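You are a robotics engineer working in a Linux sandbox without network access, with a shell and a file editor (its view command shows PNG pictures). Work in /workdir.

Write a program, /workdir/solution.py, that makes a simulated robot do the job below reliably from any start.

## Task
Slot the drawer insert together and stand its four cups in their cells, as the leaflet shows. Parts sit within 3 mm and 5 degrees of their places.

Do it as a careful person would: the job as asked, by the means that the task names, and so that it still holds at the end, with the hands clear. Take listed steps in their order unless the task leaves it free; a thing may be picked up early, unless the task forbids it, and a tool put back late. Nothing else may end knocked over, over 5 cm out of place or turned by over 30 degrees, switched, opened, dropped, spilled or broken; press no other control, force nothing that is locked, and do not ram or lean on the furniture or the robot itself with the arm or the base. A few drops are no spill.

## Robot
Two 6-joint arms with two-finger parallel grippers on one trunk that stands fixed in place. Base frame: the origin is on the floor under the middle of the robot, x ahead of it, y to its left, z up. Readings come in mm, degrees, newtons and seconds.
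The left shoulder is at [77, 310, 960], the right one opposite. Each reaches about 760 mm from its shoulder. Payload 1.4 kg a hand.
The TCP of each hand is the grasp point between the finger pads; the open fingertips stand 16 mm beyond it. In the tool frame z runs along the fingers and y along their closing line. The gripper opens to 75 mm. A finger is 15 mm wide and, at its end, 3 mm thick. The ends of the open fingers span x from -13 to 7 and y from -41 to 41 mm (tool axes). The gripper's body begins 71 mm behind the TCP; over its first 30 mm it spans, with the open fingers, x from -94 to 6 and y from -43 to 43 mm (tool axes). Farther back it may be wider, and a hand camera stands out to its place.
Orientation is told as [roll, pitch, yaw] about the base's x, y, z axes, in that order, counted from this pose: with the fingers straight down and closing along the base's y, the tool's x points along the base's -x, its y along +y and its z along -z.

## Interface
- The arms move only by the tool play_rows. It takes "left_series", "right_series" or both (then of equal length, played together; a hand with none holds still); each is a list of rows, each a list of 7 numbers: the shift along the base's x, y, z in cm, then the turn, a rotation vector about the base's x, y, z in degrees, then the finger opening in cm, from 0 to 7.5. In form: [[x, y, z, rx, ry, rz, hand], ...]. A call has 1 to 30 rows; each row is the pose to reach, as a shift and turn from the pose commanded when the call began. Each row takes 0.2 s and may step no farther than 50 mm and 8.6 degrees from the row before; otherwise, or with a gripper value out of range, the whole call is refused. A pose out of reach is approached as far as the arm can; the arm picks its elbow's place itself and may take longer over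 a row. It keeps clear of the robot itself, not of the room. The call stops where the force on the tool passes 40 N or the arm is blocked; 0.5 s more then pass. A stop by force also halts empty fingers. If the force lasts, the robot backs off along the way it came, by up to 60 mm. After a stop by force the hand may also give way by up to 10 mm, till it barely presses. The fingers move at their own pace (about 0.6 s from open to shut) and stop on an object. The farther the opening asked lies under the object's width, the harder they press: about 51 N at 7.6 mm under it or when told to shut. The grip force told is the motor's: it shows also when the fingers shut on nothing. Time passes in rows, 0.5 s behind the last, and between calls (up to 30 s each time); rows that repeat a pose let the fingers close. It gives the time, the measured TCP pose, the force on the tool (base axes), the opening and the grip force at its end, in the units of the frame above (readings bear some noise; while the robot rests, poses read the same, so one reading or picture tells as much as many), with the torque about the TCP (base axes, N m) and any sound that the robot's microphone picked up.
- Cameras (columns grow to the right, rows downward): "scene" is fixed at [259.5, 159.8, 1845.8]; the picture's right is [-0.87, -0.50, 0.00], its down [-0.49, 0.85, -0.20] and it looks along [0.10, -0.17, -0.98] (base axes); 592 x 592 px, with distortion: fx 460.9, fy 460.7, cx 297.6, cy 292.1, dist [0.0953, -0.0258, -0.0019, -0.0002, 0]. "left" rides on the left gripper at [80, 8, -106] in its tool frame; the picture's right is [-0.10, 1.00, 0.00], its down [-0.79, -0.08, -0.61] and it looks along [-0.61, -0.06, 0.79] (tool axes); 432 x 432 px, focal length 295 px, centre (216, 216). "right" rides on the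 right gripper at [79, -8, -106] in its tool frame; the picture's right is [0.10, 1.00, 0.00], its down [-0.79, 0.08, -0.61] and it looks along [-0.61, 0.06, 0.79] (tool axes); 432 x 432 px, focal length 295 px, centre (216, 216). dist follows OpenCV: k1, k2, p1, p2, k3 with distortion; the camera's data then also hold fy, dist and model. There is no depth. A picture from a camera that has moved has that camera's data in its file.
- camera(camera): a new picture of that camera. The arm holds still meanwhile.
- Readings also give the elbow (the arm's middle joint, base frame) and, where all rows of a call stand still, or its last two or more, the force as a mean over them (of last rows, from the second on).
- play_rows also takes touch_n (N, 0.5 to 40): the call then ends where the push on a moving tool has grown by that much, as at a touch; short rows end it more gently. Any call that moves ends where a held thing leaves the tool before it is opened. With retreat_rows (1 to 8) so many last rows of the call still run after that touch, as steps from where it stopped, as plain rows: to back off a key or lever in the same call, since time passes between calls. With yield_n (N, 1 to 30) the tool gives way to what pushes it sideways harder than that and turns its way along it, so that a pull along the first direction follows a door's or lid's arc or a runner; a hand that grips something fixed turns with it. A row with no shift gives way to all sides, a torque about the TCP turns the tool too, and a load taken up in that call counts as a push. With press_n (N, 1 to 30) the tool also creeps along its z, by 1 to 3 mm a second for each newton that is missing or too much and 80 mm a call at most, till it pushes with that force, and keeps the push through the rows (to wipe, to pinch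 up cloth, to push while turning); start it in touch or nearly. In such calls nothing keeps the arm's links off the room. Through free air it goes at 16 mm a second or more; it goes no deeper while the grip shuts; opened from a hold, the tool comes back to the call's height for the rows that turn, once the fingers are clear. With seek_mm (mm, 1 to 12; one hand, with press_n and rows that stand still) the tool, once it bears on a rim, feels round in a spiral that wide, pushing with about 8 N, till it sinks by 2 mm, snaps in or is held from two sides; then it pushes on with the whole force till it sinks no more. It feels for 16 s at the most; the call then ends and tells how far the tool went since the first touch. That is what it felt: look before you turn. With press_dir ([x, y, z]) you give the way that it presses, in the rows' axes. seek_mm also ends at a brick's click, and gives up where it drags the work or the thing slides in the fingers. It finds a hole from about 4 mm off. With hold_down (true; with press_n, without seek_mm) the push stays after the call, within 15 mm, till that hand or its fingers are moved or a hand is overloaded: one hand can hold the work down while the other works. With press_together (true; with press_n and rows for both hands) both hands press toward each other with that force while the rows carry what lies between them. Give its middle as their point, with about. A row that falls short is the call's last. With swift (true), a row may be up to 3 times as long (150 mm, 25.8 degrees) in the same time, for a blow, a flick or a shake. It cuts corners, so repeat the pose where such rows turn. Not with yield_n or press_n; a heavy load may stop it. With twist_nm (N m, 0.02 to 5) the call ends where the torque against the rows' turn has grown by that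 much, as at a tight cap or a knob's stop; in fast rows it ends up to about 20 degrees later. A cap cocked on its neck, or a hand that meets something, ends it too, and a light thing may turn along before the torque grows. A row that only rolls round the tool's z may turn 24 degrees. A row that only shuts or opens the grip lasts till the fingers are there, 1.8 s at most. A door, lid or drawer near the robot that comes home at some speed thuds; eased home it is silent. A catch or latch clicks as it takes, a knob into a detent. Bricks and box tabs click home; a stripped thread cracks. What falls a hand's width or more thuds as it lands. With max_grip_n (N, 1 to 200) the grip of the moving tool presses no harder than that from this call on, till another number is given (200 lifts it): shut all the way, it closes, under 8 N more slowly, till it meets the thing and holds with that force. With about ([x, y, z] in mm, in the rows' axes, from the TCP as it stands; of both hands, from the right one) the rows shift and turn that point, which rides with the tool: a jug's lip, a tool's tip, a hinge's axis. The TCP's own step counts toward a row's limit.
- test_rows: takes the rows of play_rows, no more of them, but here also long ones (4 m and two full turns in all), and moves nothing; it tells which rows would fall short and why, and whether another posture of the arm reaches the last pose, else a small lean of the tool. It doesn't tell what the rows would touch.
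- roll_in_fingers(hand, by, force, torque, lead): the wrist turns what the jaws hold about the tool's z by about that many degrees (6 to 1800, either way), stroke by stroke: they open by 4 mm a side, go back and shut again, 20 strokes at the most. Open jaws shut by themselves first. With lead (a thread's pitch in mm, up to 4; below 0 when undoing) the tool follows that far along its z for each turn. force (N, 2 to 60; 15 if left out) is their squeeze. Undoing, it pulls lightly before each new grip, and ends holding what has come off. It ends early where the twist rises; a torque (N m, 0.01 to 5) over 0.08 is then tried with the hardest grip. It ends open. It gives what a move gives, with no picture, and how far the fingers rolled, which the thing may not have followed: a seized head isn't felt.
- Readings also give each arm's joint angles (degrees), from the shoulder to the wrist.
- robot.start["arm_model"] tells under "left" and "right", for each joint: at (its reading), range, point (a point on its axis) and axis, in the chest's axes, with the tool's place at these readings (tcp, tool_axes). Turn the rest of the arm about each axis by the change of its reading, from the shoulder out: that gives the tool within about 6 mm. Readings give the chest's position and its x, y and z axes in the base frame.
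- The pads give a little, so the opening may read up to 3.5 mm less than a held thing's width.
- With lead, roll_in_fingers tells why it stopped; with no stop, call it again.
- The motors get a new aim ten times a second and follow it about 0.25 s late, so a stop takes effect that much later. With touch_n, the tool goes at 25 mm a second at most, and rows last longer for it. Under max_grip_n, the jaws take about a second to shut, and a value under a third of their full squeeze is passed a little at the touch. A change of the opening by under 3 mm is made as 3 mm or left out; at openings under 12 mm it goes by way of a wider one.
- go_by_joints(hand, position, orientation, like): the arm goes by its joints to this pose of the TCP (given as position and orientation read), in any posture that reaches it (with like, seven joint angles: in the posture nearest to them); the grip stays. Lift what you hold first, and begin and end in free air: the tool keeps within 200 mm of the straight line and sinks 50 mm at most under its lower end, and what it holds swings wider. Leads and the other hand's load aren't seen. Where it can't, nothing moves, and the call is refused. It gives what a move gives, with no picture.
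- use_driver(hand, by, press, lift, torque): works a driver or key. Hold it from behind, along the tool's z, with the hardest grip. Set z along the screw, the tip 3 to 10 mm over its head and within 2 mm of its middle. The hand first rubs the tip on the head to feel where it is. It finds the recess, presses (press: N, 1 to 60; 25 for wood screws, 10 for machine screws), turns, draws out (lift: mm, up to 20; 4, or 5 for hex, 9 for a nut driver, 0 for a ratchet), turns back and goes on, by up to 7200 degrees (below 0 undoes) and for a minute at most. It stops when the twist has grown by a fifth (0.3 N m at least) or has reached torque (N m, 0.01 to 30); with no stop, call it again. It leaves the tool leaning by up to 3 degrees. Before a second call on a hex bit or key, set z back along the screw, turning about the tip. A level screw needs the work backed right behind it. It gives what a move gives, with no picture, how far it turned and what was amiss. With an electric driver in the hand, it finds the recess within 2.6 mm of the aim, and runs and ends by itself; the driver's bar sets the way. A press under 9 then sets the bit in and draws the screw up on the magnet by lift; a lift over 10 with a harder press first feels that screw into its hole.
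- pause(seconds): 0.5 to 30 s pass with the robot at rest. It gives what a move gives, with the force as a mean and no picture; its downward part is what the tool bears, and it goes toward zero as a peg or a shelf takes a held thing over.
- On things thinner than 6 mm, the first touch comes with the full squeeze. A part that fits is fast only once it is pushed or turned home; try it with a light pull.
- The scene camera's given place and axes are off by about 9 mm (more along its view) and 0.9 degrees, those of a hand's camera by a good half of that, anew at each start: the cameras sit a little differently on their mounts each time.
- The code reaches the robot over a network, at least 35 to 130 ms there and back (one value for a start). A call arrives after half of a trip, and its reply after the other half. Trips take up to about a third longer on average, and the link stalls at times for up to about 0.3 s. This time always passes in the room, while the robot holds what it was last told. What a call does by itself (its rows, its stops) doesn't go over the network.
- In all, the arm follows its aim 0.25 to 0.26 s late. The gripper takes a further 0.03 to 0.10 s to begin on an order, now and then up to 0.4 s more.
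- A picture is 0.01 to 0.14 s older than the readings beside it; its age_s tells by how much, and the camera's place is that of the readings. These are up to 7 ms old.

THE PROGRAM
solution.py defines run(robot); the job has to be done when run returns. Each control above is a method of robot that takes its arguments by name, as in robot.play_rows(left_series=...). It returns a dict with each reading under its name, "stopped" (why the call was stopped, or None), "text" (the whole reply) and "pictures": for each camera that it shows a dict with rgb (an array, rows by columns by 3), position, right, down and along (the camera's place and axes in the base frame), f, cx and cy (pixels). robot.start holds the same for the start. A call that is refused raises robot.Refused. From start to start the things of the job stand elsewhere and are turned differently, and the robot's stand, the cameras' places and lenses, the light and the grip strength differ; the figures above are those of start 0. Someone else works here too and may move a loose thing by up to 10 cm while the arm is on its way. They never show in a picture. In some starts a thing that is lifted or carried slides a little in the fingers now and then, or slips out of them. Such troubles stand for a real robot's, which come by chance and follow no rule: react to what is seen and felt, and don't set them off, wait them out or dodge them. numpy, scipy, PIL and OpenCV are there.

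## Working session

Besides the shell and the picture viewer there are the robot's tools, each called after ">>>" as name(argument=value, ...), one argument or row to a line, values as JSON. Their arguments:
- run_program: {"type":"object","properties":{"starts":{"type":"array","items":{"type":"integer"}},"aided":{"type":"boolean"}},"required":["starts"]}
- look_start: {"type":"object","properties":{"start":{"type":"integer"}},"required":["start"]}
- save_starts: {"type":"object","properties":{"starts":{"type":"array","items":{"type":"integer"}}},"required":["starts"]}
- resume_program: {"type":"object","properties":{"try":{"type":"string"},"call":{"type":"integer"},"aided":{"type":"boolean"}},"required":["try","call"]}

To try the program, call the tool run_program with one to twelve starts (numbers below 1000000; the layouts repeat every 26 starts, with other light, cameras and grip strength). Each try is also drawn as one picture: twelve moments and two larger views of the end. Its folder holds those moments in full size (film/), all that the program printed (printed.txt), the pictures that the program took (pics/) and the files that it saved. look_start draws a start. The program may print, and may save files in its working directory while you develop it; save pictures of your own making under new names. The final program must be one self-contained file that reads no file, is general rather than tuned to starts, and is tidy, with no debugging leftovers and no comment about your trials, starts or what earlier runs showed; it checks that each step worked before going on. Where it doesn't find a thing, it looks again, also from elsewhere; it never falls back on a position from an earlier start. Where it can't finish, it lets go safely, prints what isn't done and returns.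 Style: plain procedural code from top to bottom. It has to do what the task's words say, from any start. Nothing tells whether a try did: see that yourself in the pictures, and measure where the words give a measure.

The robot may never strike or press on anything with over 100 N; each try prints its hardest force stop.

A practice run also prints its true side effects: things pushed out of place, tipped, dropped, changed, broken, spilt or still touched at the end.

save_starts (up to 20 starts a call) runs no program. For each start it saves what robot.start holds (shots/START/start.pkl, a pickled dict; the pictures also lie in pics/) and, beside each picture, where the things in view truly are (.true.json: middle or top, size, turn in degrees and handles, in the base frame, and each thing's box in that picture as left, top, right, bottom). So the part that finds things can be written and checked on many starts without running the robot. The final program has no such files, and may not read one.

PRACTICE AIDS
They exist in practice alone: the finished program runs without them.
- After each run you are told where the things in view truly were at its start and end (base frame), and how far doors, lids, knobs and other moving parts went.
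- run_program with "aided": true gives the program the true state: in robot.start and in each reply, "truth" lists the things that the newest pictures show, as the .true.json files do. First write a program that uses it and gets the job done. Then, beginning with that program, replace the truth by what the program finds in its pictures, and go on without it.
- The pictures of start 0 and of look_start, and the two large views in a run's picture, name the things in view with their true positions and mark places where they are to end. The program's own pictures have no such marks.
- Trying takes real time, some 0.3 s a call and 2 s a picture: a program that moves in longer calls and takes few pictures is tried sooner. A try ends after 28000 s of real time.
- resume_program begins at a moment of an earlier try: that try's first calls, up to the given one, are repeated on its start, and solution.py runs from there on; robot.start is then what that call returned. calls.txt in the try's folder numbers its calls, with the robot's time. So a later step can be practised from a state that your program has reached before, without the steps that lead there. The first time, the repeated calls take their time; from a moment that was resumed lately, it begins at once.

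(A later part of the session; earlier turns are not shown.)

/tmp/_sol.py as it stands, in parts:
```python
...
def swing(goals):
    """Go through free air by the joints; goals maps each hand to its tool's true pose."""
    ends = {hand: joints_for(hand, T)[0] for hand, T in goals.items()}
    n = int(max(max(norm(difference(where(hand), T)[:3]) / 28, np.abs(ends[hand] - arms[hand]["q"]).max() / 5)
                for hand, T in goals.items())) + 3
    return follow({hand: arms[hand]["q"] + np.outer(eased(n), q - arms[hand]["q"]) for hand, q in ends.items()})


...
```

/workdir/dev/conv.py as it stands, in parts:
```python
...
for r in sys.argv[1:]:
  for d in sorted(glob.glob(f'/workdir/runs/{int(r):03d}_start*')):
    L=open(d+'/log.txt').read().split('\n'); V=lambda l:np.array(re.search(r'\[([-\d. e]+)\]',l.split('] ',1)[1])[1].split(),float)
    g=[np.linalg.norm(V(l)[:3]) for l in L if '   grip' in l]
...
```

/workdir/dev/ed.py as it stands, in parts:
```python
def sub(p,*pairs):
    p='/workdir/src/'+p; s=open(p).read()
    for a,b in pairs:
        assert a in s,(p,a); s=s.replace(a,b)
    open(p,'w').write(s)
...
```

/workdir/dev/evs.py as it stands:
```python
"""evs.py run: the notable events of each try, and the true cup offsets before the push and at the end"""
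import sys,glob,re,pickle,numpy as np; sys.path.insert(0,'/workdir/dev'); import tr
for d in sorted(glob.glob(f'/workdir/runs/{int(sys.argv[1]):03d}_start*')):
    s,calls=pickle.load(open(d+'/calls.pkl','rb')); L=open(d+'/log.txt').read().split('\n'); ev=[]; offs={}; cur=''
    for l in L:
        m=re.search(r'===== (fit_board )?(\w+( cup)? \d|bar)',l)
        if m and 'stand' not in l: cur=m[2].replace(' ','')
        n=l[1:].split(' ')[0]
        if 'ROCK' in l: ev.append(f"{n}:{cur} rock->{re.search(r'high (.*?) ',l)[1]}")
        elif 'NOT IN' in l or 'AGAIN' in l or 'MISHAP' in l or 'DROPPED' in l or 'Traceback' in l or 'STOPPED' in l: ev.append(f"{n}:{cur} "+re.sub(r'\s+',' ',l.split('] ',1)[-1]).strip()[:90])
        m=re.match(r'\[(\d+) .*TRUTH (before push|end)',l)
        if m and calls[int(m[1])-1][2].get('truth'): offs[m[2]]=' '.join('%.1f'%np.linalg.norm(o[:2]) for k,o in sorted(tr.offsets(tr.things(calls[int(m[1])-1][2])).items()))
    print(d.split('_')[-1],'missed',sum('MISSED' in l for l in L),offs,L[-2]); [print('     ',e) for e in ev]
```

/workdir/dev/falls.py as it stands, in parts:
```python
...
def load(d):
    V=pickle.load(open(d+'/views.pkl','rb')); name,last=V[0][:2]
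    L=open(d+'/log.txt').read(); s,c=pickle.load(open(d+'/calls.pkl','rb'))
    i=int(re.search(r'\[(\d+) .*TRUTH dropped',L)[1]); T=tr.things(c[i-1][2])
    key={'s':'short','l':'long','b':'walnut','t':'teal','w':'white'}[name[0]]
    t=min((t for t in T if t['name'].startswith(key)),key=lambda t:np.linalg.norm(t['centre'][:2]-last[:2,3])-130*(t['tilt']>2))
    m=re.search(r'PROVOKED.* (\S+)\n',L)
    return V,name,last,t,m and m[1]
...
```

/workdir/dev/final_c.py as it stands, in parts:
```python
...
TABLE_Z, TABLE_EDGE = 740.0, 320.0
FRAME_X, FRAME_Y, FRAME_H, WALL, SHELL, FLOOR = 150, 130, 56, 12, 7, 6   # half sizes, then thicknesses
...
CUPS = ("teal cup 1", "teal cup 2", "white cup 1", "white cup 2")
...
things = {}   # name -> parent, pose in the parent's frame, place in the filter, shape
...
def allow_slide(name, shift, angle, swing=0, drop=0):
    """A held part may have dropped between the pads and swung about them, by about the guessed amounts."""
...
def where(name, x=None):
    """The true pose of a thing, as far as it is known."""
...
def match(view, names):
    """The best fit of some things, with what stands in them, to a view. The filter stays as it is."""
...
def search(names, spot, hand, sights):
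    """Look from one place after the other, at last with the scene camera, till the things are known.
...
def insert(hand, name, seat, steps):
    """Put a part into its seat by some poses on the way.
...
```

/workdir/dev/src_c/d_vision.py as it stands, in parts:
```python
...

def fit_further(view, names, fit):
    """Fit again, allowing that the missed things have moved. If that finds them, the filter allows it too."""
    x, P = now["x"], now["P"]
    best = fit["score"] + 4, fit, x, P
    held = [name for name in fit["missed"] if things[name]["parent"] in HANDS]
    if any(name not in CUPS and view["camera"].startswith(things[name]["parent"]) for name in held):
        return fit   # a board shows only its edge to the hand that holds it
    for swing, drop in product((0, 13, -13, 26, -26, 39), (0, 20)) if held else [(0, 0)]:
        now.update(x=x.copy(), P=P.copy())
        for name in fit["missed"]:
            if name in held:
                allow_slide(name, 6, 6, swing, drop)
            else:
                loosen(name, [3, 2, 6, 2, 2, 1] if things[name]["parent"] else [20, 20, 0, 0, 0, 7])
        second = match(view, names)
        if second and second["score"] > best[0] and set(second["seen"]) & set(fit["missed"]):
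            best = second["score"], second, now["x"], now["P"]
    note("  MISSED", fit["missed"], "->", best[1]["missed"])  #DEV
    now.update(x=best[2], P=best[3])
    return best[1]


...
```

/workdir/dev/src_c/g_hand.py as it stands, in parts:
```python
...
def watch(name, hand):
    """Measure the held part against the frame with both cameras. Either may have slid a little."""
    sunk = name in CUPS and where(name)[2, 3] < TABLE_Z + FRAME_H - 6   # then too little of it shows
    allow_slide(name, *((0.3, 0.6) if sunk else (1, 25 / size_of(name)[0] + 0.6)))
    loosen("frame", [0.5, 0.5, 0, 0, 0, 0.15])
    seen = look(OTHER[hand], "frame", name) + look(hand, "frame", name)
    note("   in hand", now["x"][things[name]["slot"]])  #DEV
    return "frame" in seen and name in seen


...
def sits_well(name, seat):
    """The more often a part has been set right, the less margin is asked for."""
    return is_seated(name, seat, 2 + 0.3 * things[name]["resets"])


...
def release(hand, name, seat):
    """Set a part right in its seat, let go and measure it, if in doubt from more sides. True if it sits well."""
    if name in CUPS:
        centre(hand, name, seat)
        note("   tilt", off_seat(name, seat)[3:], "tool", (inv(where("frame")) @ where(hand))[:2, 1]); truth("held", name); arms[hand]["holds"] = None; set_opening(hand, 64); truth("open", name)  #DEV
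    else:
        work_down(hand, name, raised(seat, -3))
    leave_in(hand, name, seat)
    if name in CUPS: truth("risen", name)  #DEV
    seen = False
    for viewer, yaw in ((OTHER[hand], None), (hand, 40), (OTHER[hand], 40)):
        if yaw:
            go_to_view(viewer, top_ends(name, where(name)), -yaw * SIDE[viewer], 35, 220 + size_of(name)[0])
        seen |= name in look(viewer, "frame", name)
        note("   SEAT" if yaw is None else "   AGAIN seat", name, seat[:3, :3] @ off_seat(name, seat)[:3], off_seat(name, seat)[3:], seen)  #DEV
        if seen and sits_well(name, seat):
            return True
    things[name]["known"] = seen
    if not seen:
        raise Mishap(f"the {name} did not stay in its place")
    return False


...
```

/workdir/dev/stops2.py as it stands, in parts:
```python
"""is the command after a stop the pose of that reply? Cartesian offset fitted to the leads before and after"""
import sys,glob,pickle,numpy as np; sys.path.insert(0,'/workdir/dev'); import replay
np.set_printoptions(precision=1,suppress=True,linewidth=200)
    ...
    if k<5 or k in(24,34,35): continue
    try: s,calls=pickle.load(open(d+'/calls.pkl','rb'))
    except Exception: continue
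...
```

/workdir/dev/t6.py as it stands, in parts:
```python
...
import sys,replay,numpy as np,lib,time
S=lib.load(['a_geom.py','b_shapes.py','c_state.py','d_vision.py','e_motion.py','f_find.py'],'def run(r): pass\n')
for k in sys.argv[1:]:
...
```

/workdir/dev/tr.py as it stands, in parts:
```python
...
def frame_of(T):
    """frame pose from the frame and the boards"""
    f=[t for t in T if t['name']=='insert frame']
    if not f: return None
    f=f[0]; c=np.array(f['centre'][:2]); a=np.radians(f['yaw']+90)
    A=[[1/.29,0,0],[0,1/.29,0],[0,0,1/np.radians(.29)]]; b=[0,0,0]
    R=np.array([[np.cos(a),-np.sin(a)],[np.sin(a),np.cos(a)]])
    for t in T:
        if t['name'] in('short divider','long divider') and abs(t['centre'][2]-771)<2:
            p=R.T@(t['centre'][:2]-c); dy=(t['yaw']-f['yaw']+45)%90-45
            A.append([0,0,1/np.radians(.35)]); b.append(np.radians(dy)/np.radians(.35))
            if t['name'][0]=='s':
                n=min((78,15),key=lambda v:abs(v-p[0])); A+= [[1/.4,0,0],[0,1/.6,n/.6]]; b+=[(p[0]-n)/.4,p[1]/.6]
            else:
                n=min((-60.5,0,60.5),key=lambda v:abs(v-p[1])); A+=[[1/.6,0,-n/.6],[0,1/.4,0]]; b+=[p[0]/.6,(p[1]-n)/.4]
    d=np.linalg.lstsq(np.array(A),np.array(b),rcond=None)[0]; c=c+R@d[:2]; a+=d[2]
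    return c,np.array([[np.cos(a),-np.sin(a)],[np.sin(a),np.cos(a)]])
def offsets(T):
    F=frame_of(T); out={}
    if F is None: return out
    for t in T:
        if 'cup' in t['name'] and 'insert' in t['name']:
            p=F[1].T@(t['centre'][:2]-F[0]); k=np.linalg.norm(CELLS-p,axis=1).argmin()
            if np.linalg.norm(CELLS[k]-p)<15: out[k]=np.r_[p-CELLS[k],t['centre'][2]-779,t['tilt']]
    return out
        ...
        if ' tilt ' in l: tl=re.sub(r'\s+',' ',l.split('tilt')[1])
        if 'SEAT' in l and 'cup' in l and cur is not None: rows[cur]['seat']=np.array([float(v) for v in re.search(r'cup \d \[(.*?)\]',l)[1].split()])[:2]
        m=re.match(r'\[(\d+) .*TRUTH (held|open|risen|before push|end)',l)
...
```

```bash
cd /workdir && cat > dev/acc.py <<'E'
"""acc.py runs...: error of the cups' measured offsets (first look after release, last inspection) against the truth"""
import sys,glob,re,pickle,numpy as np; sys.path.insert(0,'/workdir/dev'); import tr
A=[];B=[];M=0;N=0
for r in sys.argv[1:]:
  for d in sorted(glob.glob(f'/workdir/runs/{int(r):03d}_start*')):
    try: s,calls=pickle.load(open(d+'/calls.pkl','rb'))
    except Exception: continue
    if not s.get('truth'): continue
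    L=open(d+'/log.txt').read().split('\n'); have=set(); cur=None; ends=[]; f=1 if [t for t in tr.things(s) if t['name']=='insert frame'][0]['yaw']<0 else -1
    deep=False
    for l in L:
        if '=====' in l: deep=False; incup='cup' in l
        if 'step' in l and incup: deep=True
        if 'MISSED' in l and deep and 'cup' in l: M+=1; print(d[-12:],re.sub(r'\s+',' ',l))
        m=re.match(r'\[(\d+) .*TRUTH (risen|end)',l)
        if m:
            o=tr.offsets(tr.things(calls[int(m[1])-1][2]))
            if m[2]=='risen':
                new=[k for k in o if k not in have]; cur=o[new[0]][:2]*f if new else None; have|=set(o); N+=1
            else:
                for p,e in ends:
                    k=np.linalg.norm(tr.CELLS*f-p,axis=1).argmin()
                    if k in o: B.append([*e,*(o[k][:2]*f)])
        if 'SEAT' in l and 'cup' in l and cur is not None: A.append([*[float(v) for v in re.search(r'cup \d \[(.*?)\]',l)[1].split()][:2],*cur]); cur=None
        if 'END' in l and 'cup' in l:
            p,e=[np.array(x.split(),float) for x in re.findall(r'\[([^\]s]*)\]',l)[:2]]; ends.append((p,e[:2]))
for n,X in(('first look',np.array(A)),('inspection',np.array(B))):
    e=np.linalg.norm(X[:,:2]-X[:,2:],axis=1); m=np.linalg.norm(X[:,:2],axis=1); t=np.linalg.norm(X[:,2:],axis=1)
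    print(n,len(X),'err',np.percentile(e,[50,90,99,100]).round(2),'meas',np.percentile(m,[50,90,95,99,100]).round(2),'true',np.percentile(t,[50,90,95,99,100]).round(2),'meas>2:',(m>2).sum())
print('cups',N,'missed deep',M)
E
python3 dev/acc.py $(seq 28 45) 2>&1 | tail -40
```

```text
34_start1003 [796 1184s] MISSED ['white cup 2'] -> []
35_start1006 [551 846s] MISSED ['white cup 2'] -> ['white cup 2']
36_start1017 [504 759s] MISSED ['white cup 2'] -> ['white cup 2']
36_start1019 [468 692s] MISSED ['white cup 1'] -> []
36_start1019 [531 812s] MISSED ['teal cup 2'] -> []
36_start1021 [569 904s] MISSED ['white cup 2'] -> ['white cup 2']
36_start1023 [470 683s] MISSED ['white cup 2'] -> ['white cup 2']
36_start1024 [348 547s] MISSED ['white cup 2'] -> []
36_start1024 [521 841s] MISSED ['teal cup 2'] -> []
039_start284 [511 775s] MISSED ['teal cup 2'] -> ['teal cup 2']
039_start284 [515 791s] MISSED ['teal cup 2'] -> ['teal cup 2']
039_start284 [518 806s] MISSED ['teal cup 2'] -> []
039_start284 [519 806s] MISSED ['teal cup 2'] -> []
039_start284 [525 843s] MISSED ['teal cup 2'] -> []
039_start285 [429 727s] MISSED ['white cup 2'] -> ['white cup 2']
039_start285 [432 741s] MISSED ['white cup 2'] -> ['white cup 2']
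039_start285 [480 828s] MISSED ['teal cup 1'] -> []
041_start285 [426 720s] MISSED ['white cup 1'] -> ['white cup 1']
041_start311 [566 893s] MISSED ['teal cup 2'] -> []
041_start349 [487 779s] MISSED ['teal cup 1'] -> []
041_start349 [492 795s] MISSED ['teal cup 1'] -> []
041_start349 [497 811s] MISSED ['teal cup 1'] -> ['teal cup 1']
042_start285 [418 714s] MISSED ['white cup 2'] -> ['white cup 2']
042_start349 [449 741s] MISSED ['teal cup 1'] -> []
042_start349 [459 763s] MISSED ['teal cup 1'] -> []
042_start349 [460 763s] MISSED ['teal cup 1'] -> ['teal cup 1']
first look 126 err [0.8 1.3 1.8 2. ] meas [0.9 1.6 1.8 2.9 3. ] true [1.1 1.9 2.5 3.6 4. ] meas>2: 6
inspection 125 err [0.6 1.2 1.8 1.8] meas [0.9 1.5 1.8 2.2 2.9] true [0.9 1.8 2.  2.2 2.4] meas>2: 6
cups 131 missed deep 26
```

```bash
cd /workdir && show(){ echo "== $1"; awk -v a=$2 -v b=$3 '{n=substr($1,2)+0} n>=a && n<=b' runs/$1/log.txt | sed 's/  */ /g' | awk '/ fit /{last=$0; c++; if(c==1) first=$0; next} {if(c>2 && /MISSED/) print first; c=0; print}' | grep -v TRUTH | cut -c1-120; }; show 042_start349 446 468; show 039_start284 509 530
```

```text
== 042_start349
[446 738s] in hand [-0.36 -0.03 1.76 -0.45 -1.34 -0.44]
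[446 738s] step [ 2.58 1.9 -0.13 0.16 -1. 0.21] high 0.4 F [1.1 1.8 5.2]
[448 741s] fit left u0.9 frame:300/363 tealcup1:15/26
[449 741s] MISSED ['teal cup 1'] -> []
[449 741s] in hand [ 0.49 -0.07 -0.09 -0.39 -0.5 -0.39]
[449 741s] step [ 2.27 1.33 -1.55 0.56 0.67 0.17] high -1.0 F [ 7.1 5.8 -1. ]
[452 754s] in hand [-0.67 -0.07 0.49 -0.49 -0.3 -0.35]
[452 754s] step [ 0.1 -0.66 3.9 -0.39 0.05 0.23] high 4.1 F [-7.6 -6.1 -2.2]
[455 758s] in hand [-0.79 -0.08 0.56 -0.49 -0.28 -0.33]
[455 758s] step [ 1.78 -1.08 1.39 -0.38 -0.37 0.02] high 1.7 F [-0.7 -1.4 1.9]
[459 763s] fit left u0.6 frame:294/350 tealcup1:5/11
[459 763s] MISSED ['teal cup 1'] -> []
[460 763s] fit right u1.6 frame:84/116 tealcup1:6/19
[460 763s] MISSED ['teal cup 1'] -> ['teal cup 1']
[460 763s] in hand [ -0.79 -0.08 -22.68 -0.5 -0.28 -0.34]
[460 763s] centre [ -0.61 -0.31 -18.64]
[460 763s] tilt [ 0.29 0.19 -0.09] tool [-1. -0.]
[467 788s] SEAT teal cup 1 [1.29 0.14 0.17] [-0.03 -0.01 0.05] True
[467 788s] ===== stand_cup 3
[467 788s] ===== teal cup 2 [ 582.59 -292.57] [-109.5 -90.75]
[467 788s] view right 0.81 35 250
== 039_start284
[511 775s] fit left u0.3 frame:232/312 tealcup2:4/11
[511 775s] MISSED ['teal cup 2'] -> ['teal cup 2']
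[512 775s] in hand [ 0.64 0.22 -0.16 -0.23 -0.48 0.33]
[512 775s] centre [-0.58 1.23 4.24]
[515 791s] fit left u1.3 frame:232/314 tealcup2:4/11
[515 791s] MISSED ['teal cup 2'] -> ['teal cup 2']
[516 791s] in hand [ 0.6 0.24 -0.08 -0.23 -0.53 0.3 ]
[516 791s] centre [-1.69 -0.89 3.24]
[518 806s] fit left u0.8 frame:233/317 tealcup2:5/12
[518 806s] MISSED ['teal cup 2'] -> []
[519 806s] fit right u0.7 frame:114/163 tealcup2:0/16
[519 806s] MISSED ['teal cup 2'] -> []
[519 806s] in hand [ 39.25 0.24 -2.55 -0.28 -32.9 0.25]
[519 806s] centre [38.74 -0.53 1.19]
[521 836s] CLIP right [-0.15 0.58 0.21 1.86 0.19 -0.16] [ 0.12 0.47 -1.31 0.26 -0.16 0.48]
[522 839s] CLIP right [-0.15 2.74 0.28 6.02 0.48 -0.16] [ 0.22 0.47 -0.63 0.26 -0.16 0.85]
[523 843s] CLIP right [-0.15 3.35 -0.37 6.01 0.04 -0.16] [ 0.25 0.47 -0.63 0.26 -0.16 0.84]
[524 843s] fit left u0.8 frame:230/319 tealcup2:1/5
[525 843s] MISSED ['teal cup 2'] -> []
[525 843s] in hand [ 33.47 0.29 3.1 -0.45 -25.94 0.24]
[525 843s] centre [ 6.45 6.9 -2.81]
[525 843s] tilt [ 8.2 -4.51 0.42] tool [-0.01 0.99]
```

```bash
cd /workdir && python3 - <<'E'
import sys
sys.path.insert(0,'dev')
from ed import *
sub('d_vision.py',
('''def fit_further(view, names, fit):''','''def is_sunk(name):
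    """Whether it is a cup so low between the walls that little of it shows and it cannot swing."""
    return name in CUPS and where(name)[2, 3] < TABLE_Z + FRAME_H - 6


def fit_further(view, names, fit):'''),
('''        return fit   # a board shows only its edge to the hand that holds it
''','''        return fit   # a board shows only its edge to the hand that holds it
    if any(is_sunk(name) for name in held):
        return fit
'''))
sub('g_hand.py',
('''    sunk = name in CUPS and where(name)[2, 3] < TABLE_Z + FRAME_H - 6   # then too little of it shows
    allow_slide(name, *((0.3, 0.6) if sunk else''','''    allow_slide(name, *((0.3, 0.6) if is_sunk(name) else'''),
('''    """Set a part right in its seat, let go and measure it, if in doubt from more sides. True if it sits well."""''',
 '''    """Set a part right in its seat, let go and measure it; a cup, or a board in doubt, from more sides."""'''),
('''        if seen and sits_well(name, seat):
            return True
    things[name]["known"] = seen''','''        if seen and sits_well(name, seat) and (yaw or name not in CUPS):
            return True
    things[name]["known"] = seen'''))
E
diff -r src dev/src_c; python3 dev/build.py
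```

```text
diff -r src/d_vision.py dev/src_c/d_vision.py
255,259d254
< def is_sunk(name):
<     """Whether it is a cup so low between the walls that little of it shows and it cannot swing."""
<     return name in CUPS and where(name)[2, 3] < TABLE_Z + FRAME_H - 6
< 
< 
267,268d261
<     if any(is_sunk(name) for name in held):
<         return fit
diff -r src/g_hand.py dev/src_c/g_hand.py
127c127,128
<     allow_slide(name, *((0.3, 0.6) if is_sunk(name) else (1, 25 / size_of(name)[0] + 0.6)))
---
>     sunk = name in CUPS and where(name)[2, 3] < TABLE_Z + FRAME_H - 6   # then too little of it shows
>     allow_slide(name, *((0.3, 0.6) if sunk else (1, 25 / size_of(name)[0] + 0.6)))
232c233
<     """Set a part right in its seat, let go and measure it; a cup, or a board in doubt, from more sides."""
---
>     """Set a part right in its seat, let go and measure it, if in doubt from more sides. True if it sits well."""
246c247
<         if seen and sits_well(name, seat) and (yaw or name not in CUPS):
---
>         if seen and sits_well(name, seat):
1920 lines
```

>>> run_program(
  starts=[374,349,284,371,378,363],
  aided=true,
)

```text
start 374: the program ran to its end; ended at 968 s after 652 calls; force stops 0; side effects: none; picture: runs/046_start374/film.png
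truly, at the start (base frame, mm): insert frame middle [526.0, 17.0, 768.0], turned -94.0 degrees; short divider middle [525.0, 279.0, 765.0], turned 0.0 degrees; short divider middle [525.0, 211.0, 765.0], turned 0.0 degrees; long divider middle [525.0, 313.0, 765.0], turned 0.0 degrees; long divider middle [525.0, 245.0, 765.0], turned 0.0 degrees; long divider middle [525.0, 177.0, 765.0], turned 0.0 degrees; walnut rest bar middle [525.0, -160.0, 757.0], turned 0.0 degrees; teal insert cup middle [453.0, -218.0, 773.0], turned -94.0 degrees; white insert cup middle [408.0, -305.0, 773.0], turned -80.0 degrees; white insert cup middle [579.0, -231.0, 773.0], turned -148.0 degrees; teal insert cup middle [753.0, -285.0, 773.0], turned -2.0 degrees; brown mailer left front ear middle [397.0, -478.0, 741.0], turned to -0.0 degrees (shut 90.0, open 0.0); brown mailer front wall middle [396.0, -600.0, 741.0], turned to 0.0 degrees (shut 90.0, open 0.0); brown mailer left outer wall middle [490.0, -469.0, 741.0], turned to 0.0 degrees (shut 90.0, open 0.0); brown mailer left wall top middle [490.0, -433.0, 741.0], turned to 0.0 degrees (shut 90.0, open 0.0); brown mailer left inner wall middle [490.0, -398.0, 741.0], turned to 0.0 degrees (shut 90.0, open 0.0)
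truly, at the end (base frame, mm): insert frame middle [503.0, 6.0, 768.0], turned -91.0 degrees; short divider middle [518.0, 6.0, 771.0], turned -91.0 degrees; short divider middle [581.0, 4.0, 771.0], turned -91.0 degrees; long divider middle [504.0, 66.0, 771.0], turned -1.0 degrees; long divider middle [503.0, 6.0, 771.0], turned -1.0 degrees; long divider middle [501.0, -54.0, 771.0], turned -1.0 degrees; walnut rest bar middle [433.0, 8.0, 789.0], turned 89.0 degrees; teal insert cup middle [615.0, 94.0, 779.0], turned -92.0 degrees; white insert cup middle [612.0, -26.0, 779.0], turned -91.0 degrees; white insert cup middle [549.0, 36.0, 779.0], turned 180.0 degrees; teal insert cup middle [546.0, -86.0, 779.0], turned -1.0 degrees; brown mailer left front ear middle [397.0, -478.0, 741.0], turned to -0.0 degrees (shut 90.0, open 0.0); brown mailer front wall middle [396.0, -600.0, 741.0], turned to 0.0 degrees (shut 90.0, open 0.0); brown mailer left wall top middle [490.0, -433.0, 741.0], turned to 0.0 degrees (shut 90.0, open 0.0); brown mailer left outer wall middle [490.0, -469.0, 741.0], turned to 0.0 degrees (shut 90.0, open 0.0); brown mailer left inner wall middle [490.0, -398.0, 741.0], turned to 0.0 degrees (shut 90.0, open 0.0)
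truly, parts that move: brown mailer left front ear turns from 90 (shut) to 0 (open) degrees: -0 at the start, -0 to -0 on the way, -0 at the end; brown mailer front wall turns from 90 (shut) to 0 (open) degrees: 0 at the start, 0 to 0 on the way, 0 at the end; brown mailer left outer wall turns from 90 (shut) to 0 (open) degrees: 0 at the start, 0 to 0 on the way, 0 at the end; brown mailer left wall top turns from 90 (shut) to 0 (open) degrees: 0 at the start, 0 to 0 on the way, 0 at the end; brown mailer left inner wall turns from 90 (shut) to 0 (open) degrees: 0 at the start, 0 to 0 on the way, 0 at the end; brown mailer left back ear turns from 90 (shut) to 0 (open) degrees: 0 at the start, 0 to 0 on the way, 0 at the end; brown mailer left lid wing turns from 90 (shut) to 0 (open) degrees: 0 at the start, 0 to 0 on the way, 0 at the end
All dividers, the bar and the cups are in their places.

start 349: the program ran to its end; ended at 1093 s after 663 calls; force stops 0; side effects: none; picture: runs/046_start349/film.png
truly, at the start (base frame, mm): insert frame middle [539.0, -50.0, 768.0], turned 87.0 degrees; short divider middle [525.0, 229.0, 765.0], turned 0.0 degrees; short divider middle [525.0, 161.0, 765.0], turned 0.0 degrees; long divider middle [525.0, 263.0, 765.0], turned 0.0 degrees; long divider middle [525.0, 195.0, 765.0], turned 0.0 degrees; long divider middle [525.0, 127.0, 765.0], turned 0.0 degrees; walnut rest bar middle [525.0, -210.0, 757.0], turned 0.0 degrees; teal insert cup middle [385.0, -343.0, 773.0], turned -105.0 degrees; white insert cup middle [362.0, -242.0, 773.0], turned -4.0 degrees; white insert cup middle [766.0, -288.0, 773.0], turned 163.0 degrees; teal insert cup middle [582.0, -298.0, 773.0], turned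 -94.0 degrees; brown mailer left front ear middle [397.0, -528.0, 741.0], turned to -0.0 degrees (shut 90.0, open 0.0); brown mailer front wall middle [396.0, -650.0, 741.0], turned to 0.0 degrees (shut 90.0, open 0.0); brown mailer left wall top middle [490.0, -483.0, 741.0], turned to 0.0 degrees (shut 90.0, open 0.0); brown mailer left outer wall middle [490.0, -519.0, 741.0], turned to 0.0 degrees (shut 90.0, open 0.0); brown mailer left inner wall middle [490.0, -448.0, 741.0], turned to 0.0 degrees (shut 90.0, open 0.0)
truly, at the end (base frame, mm): insert frame middle [518.0, -43.0, 768.0], turned 89.0 degrees; short divider middle [503.0, -43.0, 771.0], turned -91.0 degrees; short divider middle [440.0, -42.0, 771.0], turned -91.0 degrees; long divider middle [517.0, -104.0, 771.0], turned 179.0 degrees; long divider middle [518.0, -43.0, 771.0], turned 179.0 degrees; long divider middle [519.0, 17.0, 771.0], turned 179.0 degrees; walnut rest bar middle [588.0, -44.0, 789.0], turned 89.0 degrees; teal insert cup middle [473.0, 48.0, 779.0], turned -1.0 degrees; white insert cup middle [472.0, -72.0, 779.0], turned -1.0 degrees; white insert cup middle [410.0, -11.0, 779.0], turned -91.0 degrees; teal insert cup middle [408.0, -133.0, 779.0], turned -91.0 degrees; brown mailer left front ear middle [397.0, -528.0, 741.0], turned to -0.0 degrees (shut 90.0, open 0.0); brown mailer left inner wall middle [490.0, -448.0, 741.0], turned to 0.0 degrees (shut 90.0, open 0.0); brown mailer left wall top middle [490.0, -483.0, 741.0], turned to 0.0 degrees (shut 90.0, open 0.0); brown mailer left outer wall middle [490.0, -519.0, 741.0], turned to 0.0 degrees (shut 90.0, open 0.0); brown mailer front wall middle [396.0, -650.0, 741.0], turned to 0.0 degrees (shut 90.0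, open 0.0)
truly, parts that move: brown mailer left front ear turns from 90 (shut) to 0 (open) degrees: -0 at the start, -0 to -0 on the way, -0 at the end; brown mailer front wall turns from 90 (shut) to 0 (open) degrees: 0 at the start, 0 to 0 on the way, 0 at the end; brown mailer left wall top turns from 90 (shut) to 0 (open) degrees: 0 at the start, 0 to 0 on the way, 0 at the end; brown mailer left outer wall turns from 90 (shut) to 0 (open) degrees: 0 at the start, 0 to 0 on the way, 0 at the end; brown mailer left inner wall turns from 90 (shut) to 0 (open) degrees: 0 at the start, 0 to 0 on the way, 0 at the end; brown mailer left back ear turns from 90 (shut) to 0 (open) degrees: 0 at the start, 0 to 0 on the way, 0 at the end; brown mailer left lid wing turns from 90 (shut) to 0 (open) degrees: 0 at the start, 0 to 0 on the way, 0 at the end
All dividers, the bar and the cups are in their places.

start 284: the program ran to its end; ended at 912 s after 607 calls; force stops 0; side effects: none; picture: runs/046_start284/film.png
truly, at the start (base frame, mm): insert frame middle [519.0, 104.0, 768.0], turned -92.0 degrees; short divider middle [525.0, 379.0, 765.0], turned 0.0 degrees; short divider middle [525.0, 311.0, 765.0], turned 0.0 degrees; long divider middle [525.0, 413.0, 765.0], turned 0.0 degrees; long divider middle [525.0, 345.0, 765.0], turned 0.0 degrees; long divider middle [525.0, 277.0, 765.0], turned 0.0 degrees; walnut rest bar middle [525.0, -60.0, 757.0], turned 0.0 degrees; teal insert cup middle [593.0, -161.0, 773.0], turned 17.0 degrees; white insert cup middle [412.0, -131.0, 773.0], turned -79.0 degrees; white insert cup middle [503.0, -137.0, 773.0], turned 97.0 degrees; teal insert cup middle [387.0, -234.0, 773.0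], turned -31.0 degrees; brown mailer left front ear middle [397.0, -378.0, 741.0], turned to -0.0 degrees (shut 90.0, open 0.0); brown mailer front wall middle [396.0, -500.0, 741.0], turned to 0.0 degrees (shut 90.0, open 0.0); brown mailer right front ear middle [397.0, -623.0, 741.0], turned to -0.0 degrees (shut 90.0, open 0.0); brown mailer middle [490.0, -500.0, 741.0], turned -90.0 degrees; brown mailer left outer wall middle [490.0, -369.0, 741.0], turned to 0.0 degrees (shut 90.0, open 0.0)
truly, at the end (base frame, mm): insert frame middle [494.0, 107.0, 768.0], turned -90.0 degrees; short divider middle [509.0, 107.0, 771.0], turned -90.0 degrees; short divider middle [572.0, 107.0, 771.0], turned -90.0 degrees; long divider middle [494.0, 168.0, 771.0], turned 0.0 degrees; long divider middle [494.0, 107.0, 771.0], turned 0.0 degrees; long divider middle [493.0, 47.0, 771.0], turned 0.0 degrees; walnut rest bar middle [424.0, 107.0, 789.0], turned 89.0 degrees; teal insert cup middle [538.0, 16.0, 779.0], turned -1.0 degrees; white insert cup middle [603.0, 76.0, 779.0], turned 0.0 degrees; white insert cup middle [541.0, 136.0, 779.0], turned 180.0 degrees; teal insert cup middle [603.0, 196.0, 779.0], turned 0.0 degrees; brown mailer front wall middle [396.0, -500.0, 741.0], turned to 0.0 degrees (shut 90.0, open 0.0); brown mailer left front ear middle [397.0, -378.0, 741.0], turned to -0.0 degrees (shut 90.0, open 0.0); brown mailer right front ear middle [397.0, -623.0, 741.0], turned to -0.0 degrees (shut 90.0, open 0.0); brown mailer middle [490.0, -500.0, 741.0], turned -90.0 degrees; brown mailer left outer wall middle [490.0, -369.0, 741.0], turned to 0.0 degrees (shut 90.0, open 0.0)
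truly, parts that move: brown mailer left front ear turns from 90 (shut) to 0 (open) degrees: -0 at the start, -0 to -0 on the way, -0 at the end; brown mailer front wall turns from 90 (shut) to 0 (open) degrees: 0 at the start, 0 to 0 on the way, 0 at the end; brown mailer right front ear turns from 90 (shut) to 0 (open) degrees: -0 at the start, -0 to -0 on the way, -0 at the end; brown mailer left outer wall turns from 90 (shut) to 0 (open) degrees: 0 at the start, 0 to 0 on the way, 0 at the end; brown mailer left inner wall turns from 90 (shut) to 0 (open) degrees: 0 at the start, 0 to 0 on the way, 0 at the end; brown mailer left wall top turns from 90 (shut) to 0 (open) degrees: 0 at the start, 0 to 0 on the way, 0 at the end; brown mailer left back ear turns from 90 (shut) to 0 (open) degrees: 0 at the start, 0 to 0 on the way, 0 at the end; brown mailer left lid wing turns from 90 (shut) to 0 (open) degrees: 0 at the start, 0 to 0 on the way, 0 at the end
All dividers, the bar and the cups are in their places.

start 371: the program ran to its end; ended at 1067 s after 654 calls; force stops 0; side effects: none; picture: runs/046_start371/film.png
truly, at the start (base frame, mm): insert frame middle [537.0, 116.0, 768.0], turned -87.0 degrees; short divider middle [525.0, 379.0, 765.0], turned 0.0 degrees; short divider middle [525.0, 311.0, 765.0], turned 0.0 degrees; long divider middle [525.0, 413.0, 765.0], turned 0.0 degrees; long divider middle [525.0, 345.0, 765.0], turned 0.0 degrees; long divider middle [525.0, 277.0, 765.0], turned 0.0 degrees; walnut rest bar middle [525.0, -60.0, 757.0], turned 0.0 degrees; teal insert cup middle [607.0, -146.0, 773.0], turned 89.0 degrees; white insert cup middle [436.0, -113.0, 773.0], turned -169.0 degrees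; white insert cup middle [774.0, -145.0, 773.0], turned -102.0 degrees; teal insert cup middle [370.0, -259.0, 773.0], turned 176.0 degrees; brown mailer left front ear middle [397.0, -378.0, 741.0], turned to -0.0 degrees (shut 90.0, open 0.0); brown mailer front wall middle [396.0, -500.0, 741.0], turned to 0.0 degrees (shut 90.0, open 0.0); brown mailer left outer wall middle [490.0, -369.0, 741.0], turned to 0.0 degrees (shut 90.0, open 0.0); brown mailer middle [490.0, -500.0, 741.0], turned -90.0 degrees; brown mailer right front ear middle [397.0, -623.0, 741.0], turned to -0.0 degrees (shut 90.0, open 0.0)
truly, at the end (base frame, mm): insert frame middle [516.0, 107.0, 768.0], turned -90.0 degrees; short divider middle [530.0, 107.0, 771.0], turned -90.0 degrees; short divider middle [593.0, 106.0, 771.0], turned -90.0 degrees; long divider middle [516.0, 168.0, 771.0], turned 0.0 degrees; long divider middle [515.0, 107.0, 771.0], turned 0.0 degrees; long divider middle [515.0, 47.0, 771.0], turned 0.0 degrees; walnut rest bar middle [446.0, 108.0, 789.0], turned 89.0 degrees; teal insert cup middle [561.0, 16.0, 779.0], turned 90.0 degrees; white insert cup middle [623.0, 76.0, 779.0], turned -90.0 degrees; white insert cup middle [562.0, 137.0, 779.0], turned -90.0 degrees; teal insert cup middle [626.0, 197.0, 779.0], turned -90.0 degrees; brown mailer front wall middle [396.0, -500.0, 741.0], turned to 0.0 degrees (shut 90.0, open 0.0); brown mailer left front ear middle [397.0, -378.0, 741.0], turned to -0.0 degrees (shut 90.0, open 0.0); brown mailer right front ear middle [397.0, -623.0, 741.0], turned to -0.0 degrees (shut 90.0, open 0.0); brown mailer middle [490.0, -500.0, 741.0], turned -90.0 degrees; brown mailer left outer wall middle [490.0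, -369.0, 741.0], turned to 0.0 degrees (shut 90.0, open 0.0)
truly, parts that move: brown mailer left front ear turns from 90 (shut) to 0 (open) degrees: -0 at the start, -0 to -0 on the way, -0 at the end; brown mailer front wall turns from 90 (shut) to 0 (open) degrees: 0 at the start, 0 to 0 on the way, 0 at the end; brown mailer left outer wall turns from 90 (shut) to 0 (open) degrees: 0 at the start, 0 to 0 on the way, 0 at the end; brown mailer right front ear turns from 90 (shut) to 0 (open) degrees: -0 at the start, -0 to -0 on the way, -0 at the end; brown mailer left inner wall turns from 90 (shut) to 0 (open) degrees: 0 at the start, 0 to 0 on the way, 0 at the end; brown mailer left wall top turns from 90 (shut) to 0 (open) degrees: 0 at the start, 0 to 0 on the way, 0 at the end; brown mailer left back ear turns from 90 (shut) to 0 (open) degrees: 0 at the start, 0 to 0 on the way, 0 at the end; brown mailer left lid wing turns from 90 (shut) to 0 (open) degrees: 0 at the start, 0 to 0 on the way, 0 at the end
All dividers, the bar and the cups are in their places.

start 378: the program ran to its end; ended at 968 s after 643 calls; force stops 0; side effects: none; picture: runs/046_start378/film.png
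truly, at the start (base frame, mm): insert frame middle [542.0, 14.0, 768.0], turned -88.0 degrees; short divider middle [525.0, 279.0, 765.0], turned 0.0 degrees; short divider middle [525.0, 211.0, 765.0], turned 0.0 degrees; long divider middle [525.0, 313.0, 765.0], turned 0.0 degrees; long divider middle [525.0, 245.0, 765.0], turned 0.0 degrees; long divider middle [525.0, 177.0, 765.0], turned 0.0 degrees; walnut rest bar middle [525.0, -160.0, 757.0], turned 0.0 degrees; teal insert cup middle [622.0, -235.0, 773.0], turned 170.0 degrees; white insert cup middle [367.0, -270.0, 773.0], turned 43.0 degrees; white insert cup middle [766.0, -219.0, 773.0], turned 159.0 degrees; teal insert cup middle [532.0, -265.0, 773.0], turned -32.0 degrees; brown mailer left inner wall middle [490.0, -398.0, 741.0], turned to 0.0 degrees (shut 90.0, open 0.0); brown mailer left front ear middle [397.0, -478.0, 741.0], turned to -0.0 degrees (shut 90.0, open 0.0); brown mailer left wall top middle [490.0, -433.0, 741.0], turned to 0.0 degrees (shut 90.0, open 0.0)
truly, at the end (base frame, mm): insert frame middle [518.0, 5.0, 768.0], turned -90.0 degrees; short divider middle [533.0, 5.0, 771.0], turned -90.0 degrees; short divider middle [596.0, 5.0, 771.0], turned -90.0 degrees; long divider middle [518.0, 66.0, 771.0], turned 0.0 degrees; long divider middle [518.0, 5.0, 771.0], turned 0.0 degrees; long divider middle [518.0, -56.0, 771.0], turned 0.0 degrees; walnut rest bar middle [448.0, 5.0, 789.0], turned 90.0 degrees; teal insert cup middle [564.0, -86.0, 779.0], turned 179.0 degrees; white insert cup middle [626.0, -26.0, 779.0], turned 0.0 degrees; white insert cup middle [564.0, 34.0, 779.0], turned -180.0 degrees; teal insert cup middle [627.0, 95.0, 779.0],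 turned 0.0 degrees; brown mailer left front ear middle [397.0, -478.0, 741.0], turned to -0.0 degrees (shut 90.0, open 0.0); brown mailer front wall middle [396.0, -600.0, 741.0], turned to 0.0 degrees (shut 90.0, open 0.0); brown mailer left wall top middle [490.0, -433.0, 741.0], turned to 0.0 degrees (shut 90.0, open 0.0); brown mailer left outer wall middle [490.0, -469.0, 741.0], turned to 0.0 degrees (shut 90.0, open 0.0); brown mailer left inner wall middle [490.0, -398.0, 741.0], turned to 0.0 degrees (shut 90.0, open 0.0)
truly, parts that move: brown mailer left inner wall turns from 90 (shut) to 0 (open) degrees: 0 at the start, 0 to 0 on the way, 0 at the end; brown mailer left front ear turns from 90 (shut) to 0 (open) degrees: -0 at the start, -0 to -0 on the way, -0 at the end; brown mailer left wall top turns from 90 (shut) to 0 (open) degrees: 0 at the start, 0 to 0 on the way, 0 at the end; brown mailer left outer wall turns from 90 (shut) to 0 (open) degrees: 0 at the start, 0 to 0 on the way, 0 at the end; brown mailer left back ear turns from 90 (shut) to 0 (open) degrees: 0 at the start, 0 to 0 on the way, 0 at the end; brown mailer front wall turns from 90 (shut) to 0 (open) degrees: 0 at the start, 0 to 0 on the way, 0 at the end; brown mailer left lid wing turns from 90 (shut) to 0 (open) degrees: 0 at the start, 0 to 0 on the way, 0 at the end
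All dividers, the bar and the cups are in their places.

start 363: the program ran to its end; ended at 1143 s after 717 calls; force stops 0; side effects: none; picture: runs/046_start363/film.png
truly, at the start (base frame, mm): insert frame middle [552.0, 7.0, 768.0], turned 94.0 degrees; short divider middle [525.0, 279.0, 765.0], turned 0.0 degrees; short divider middle [525.0, 211.0, 765.0], turned 0.0 degrees; long divider middle [525.0, 313.0, 765.0], turned 0.0 degrees; long divider middle [525.0, 245.0, 765.0], turned 0.0 degrees; long divider middle [525.0, 177.0, 765.0], turned 0.0 degrees; walnut rest bar middle [525.0, -160.0, 757.0], turned 0.0 degrees; teal insert cup middle [497.0, -250.0, 773.0], turned -179.0 degrees; white insert cup middle [396.0, -213.0, 773.0], turned -101.0 degrees; white insert cup middle [691.0, -205.0, 773.0], turned 103.0 degrees; teal insert cup middle [649.0, -336.0, 773.0], turned -113.0 degrees; brown mailer left front ear middle [397.0, -478.0, 741.0], turned to -0.0 degrees (shut 90.0, open 0.0); brown mailer front wall middle [396.0, -600.0, 741.0], turned to 0.0 degrees (shut 90.0, open 0.0); brown mailer left outer wall middle [490.0, -469.0, 741.0], turned to 0.0 degrees (shut 90.0, open 0.0); brown mailer left wall top middle [490.0, -433.0, 741.0], turned to 0.0 degrees (shut 90.0, open 0.0); brown mailer left inner wall middle [490.0, -398.0, 741.0], turned to 0.0 degrees (shut 90.0, open 0.0)
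truly, at the end (base frame, mm): insert frame middle [530.0, 5.0, 768.0], turned 90.0 degrees; short divider middle [514.0, 5.0, 771.0], turned -90.0 degrees; short divider middle [451.0, 5.0, 771.0], turned -90.0 degrees; long divider middle [529.0, -55.0, 771.0], turned -180.0 degrees; long divider middle [529.0, 6.0, 771.0], turned -180.0 degrees; long divider middle [529.0, 66.0, 771.0], turned -180.0 degrees; walnut rest bar middle [599.0, 6.0, 789.0], turned 90.0 degrees; teal insert cup middle [482.0, 96.0, 779.0], turned -89.0 degrees; white insert cup middle [483.0, -25.0, 779.0], turned -89.0 degrees; white insert cup middle [420.0, 37.0, 779.0], turned -180.0 degrees; teal insert cup middle [420.0, -84.0, 779.0], turned 0.0 degrees; brown mailer left front ear middle [397.0, -478.0, 741.0], turned to -0.0 degrees (shut 90.0, open 0.0); brown mailer front wall middle [396.0, -600.0, 741.0], turned to 0.0 degrees (shut 90.0, open 0.0); brown mailer left wall top middle [490.0, -433.0, 741.0], turned to 0.0 degrees (shut 90.0, open 0.0); brown mailer left outer wall middle [490.0, -469.0, 741.0], turned to 0.0 degrees (shut 90.0, open 0.0); brown mailer left inner wall middle [490.0, -398.0, 741.0], turned to 0.0 degrees (shut 90.0, open 0.0)
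truly, parts that move: brown mailer left front ear turns from 90 (shut) to 0 (open) degrees: -0 at the start, -0 to -0 on the way, -0 at the end; brown mailer front wall turns from 90 (shut) to 0 (open) degrees: 0 at the start, 0 to 0 on the way, 0 at the end; brown mailer left outer wall turns from 90 (shut) to 0 (open) degrees: 0 at the start, 0 to 0 on the way, 0 at the end; brown mailer left wall top turns from 90 (shut) to 0 (open) degrees: 0 at the start, 0 to 0 on the way, 0 at the end; brown mailer left inner wall turns from 90 (shut) to 0 (open) degrees: 0 at the start, 0 to 0 on the way, 0 at the end; brown mailer left back ear turns from 90 (shut) to 0 (open) degrees: 0 at the start, 0 to 0 on the way, 0 at the end; brown mailer left lid wing turns from 90 (shut) to 0 (open) degrees: 0 at the start, 0 to 0 on the way, 0 at the end
All dividers, the bar and the cups are in their places.
```

```bash
cd /workdir && python3 dev/evs.py 46 | grep -v "AGAIN seat .* cup" | cut -c1-150; python3 dev/acc.py 46 | cut -c1-200; for d in runs/046_start*; do echo -n "${d##*start}: "; grep -E "(SEAT|AGAIN seat) \w+ cup" $d/log.txt | python3 -c "
import sys,re,numpy as np
print(' '.join(('| ' if 'SEAT' in l else '')+'%.1f'%np.hypot(*map(float,re.search(r'cup \d \[(.*?)\]',l)[1].split()[:2])) for l in sys.stdin))"; done
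```

```text
start284 missed 0 {'before push': '1.8 0.5 1.5 1.5', 'end': '1.9 0.9 1.5 2.4'} cpu 124
      340:bar rock->-1.9
start349 missed 1 {'before push': '1.1 0.4 0.9 0.6', 'end': '1.4 1.0 1.2 0.3'} cpu 125
      16:shift_frame4 MISHAP the frame has moved
start363 missed 1 {'before push': '1.7 1.7 0.5 0.5', 'end': '1.5 1.5 0.1 0.8'} cpu 134
      559:tealcup2 AGAIN teal cup 2
      606:whitecup2 MISHAP the white cup 2 is not where it was
start371 missed 1 {'before push': '1.0 1.0 0.7 0.6', 'end': '1.1 2.0 0.3 0.8'} cpu 127
      544:whitecup2 MISHAP the right hand missed the white cup 2
start374 missed 0 {'before push': '0.6 0.8 1.8 0.5', 'end': '1.1 0.4 1.2 1.7'} cpu 121
      65:short1 rock->8.4
      65:short1 NOT IN
      89:short1 rock->-1.8
start378 missed 0 {'before push': '1.0 0.4 0.7 0.8', 'end': '0.9 1.7 1.3 0.6'} cpu 130
      218:long2 rock->9.6
      218:long2 NOT IN
      396:whitecup1 rock->-0.8
first look 24 err [0.6 1.3 1.7 1.8] meas [0.8 1.4 1.6 1.7 1.7] true [0.8 1.7 1.8 2.1 2.2] meas>2: 0
inspection 24 err [0.7 1.  1.4 1.5] meas [0.8 1.5 1.6 1.6 1.7] true [1.1 1.9 2.  2.3 2.4] meas>2: 0
cups 25 missed deep 0
284: | 1.1 1.5 | 0.2 0.4 | 1.0 1.3 | 1.1 0.9
349: | 0.9 1.1 | 1.1 0.8 | 0.5 0.2 | 0.5 0.5
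363: | 0.5 0.8 | 0.5 0.5 | 1.7 2.2 2.1 | 0.8 1.5 | 0.6 1.2
371: | 1.4 0.7 | 1.0 1.4 | 0.6 0.6 | 0.6 0.8
374: | 0.5 0.5 | 1.6 1.4 | 1.4 1.5 | 0.8 1.0
378: | 0.7 0.4 | 1.1 0.8 | 0.6 0.6 | 0.8 0.5
```

```bash
cd /workdir && python3 - <<'E'
import sys
sys.path.insert(0,'dev')
from ed import *
sub('g_hand.py',
('''    """Set a part right in its seat, let go and measure it; a cup, or a board in doubt, from more sides."""''',
 '''    """Set a part right in its seat, let go and measure it. True if it sits well.

    A cup is always measured from more than one side, a board only if in doubt.
    """'''))
E
python3 dev/build.py final && python3 dev/lint.py; cp solution.py dev/final_d.py; rm -rf dev/src_d; cp -r src dev/src_d; md5sum solution.py; grep -nE "DEV|truth|note\(|open\(|pickle" solution.py | head; python3 -c "
for s in range(387,402): print(s, s%26, end='; ')"
```

```text
1850 lines
unused ['run']
twice [] longest line 124
f9d5f7ec7024a8edbdc5113d4df0719f  solution.py
387 23; 388 24; 389 25; 390 0; 391 1; 392 2; 393 3; 394 4; 395 5; 396 6; 397 7; 398 8; 399 9; 400 10; 401 11; 
```

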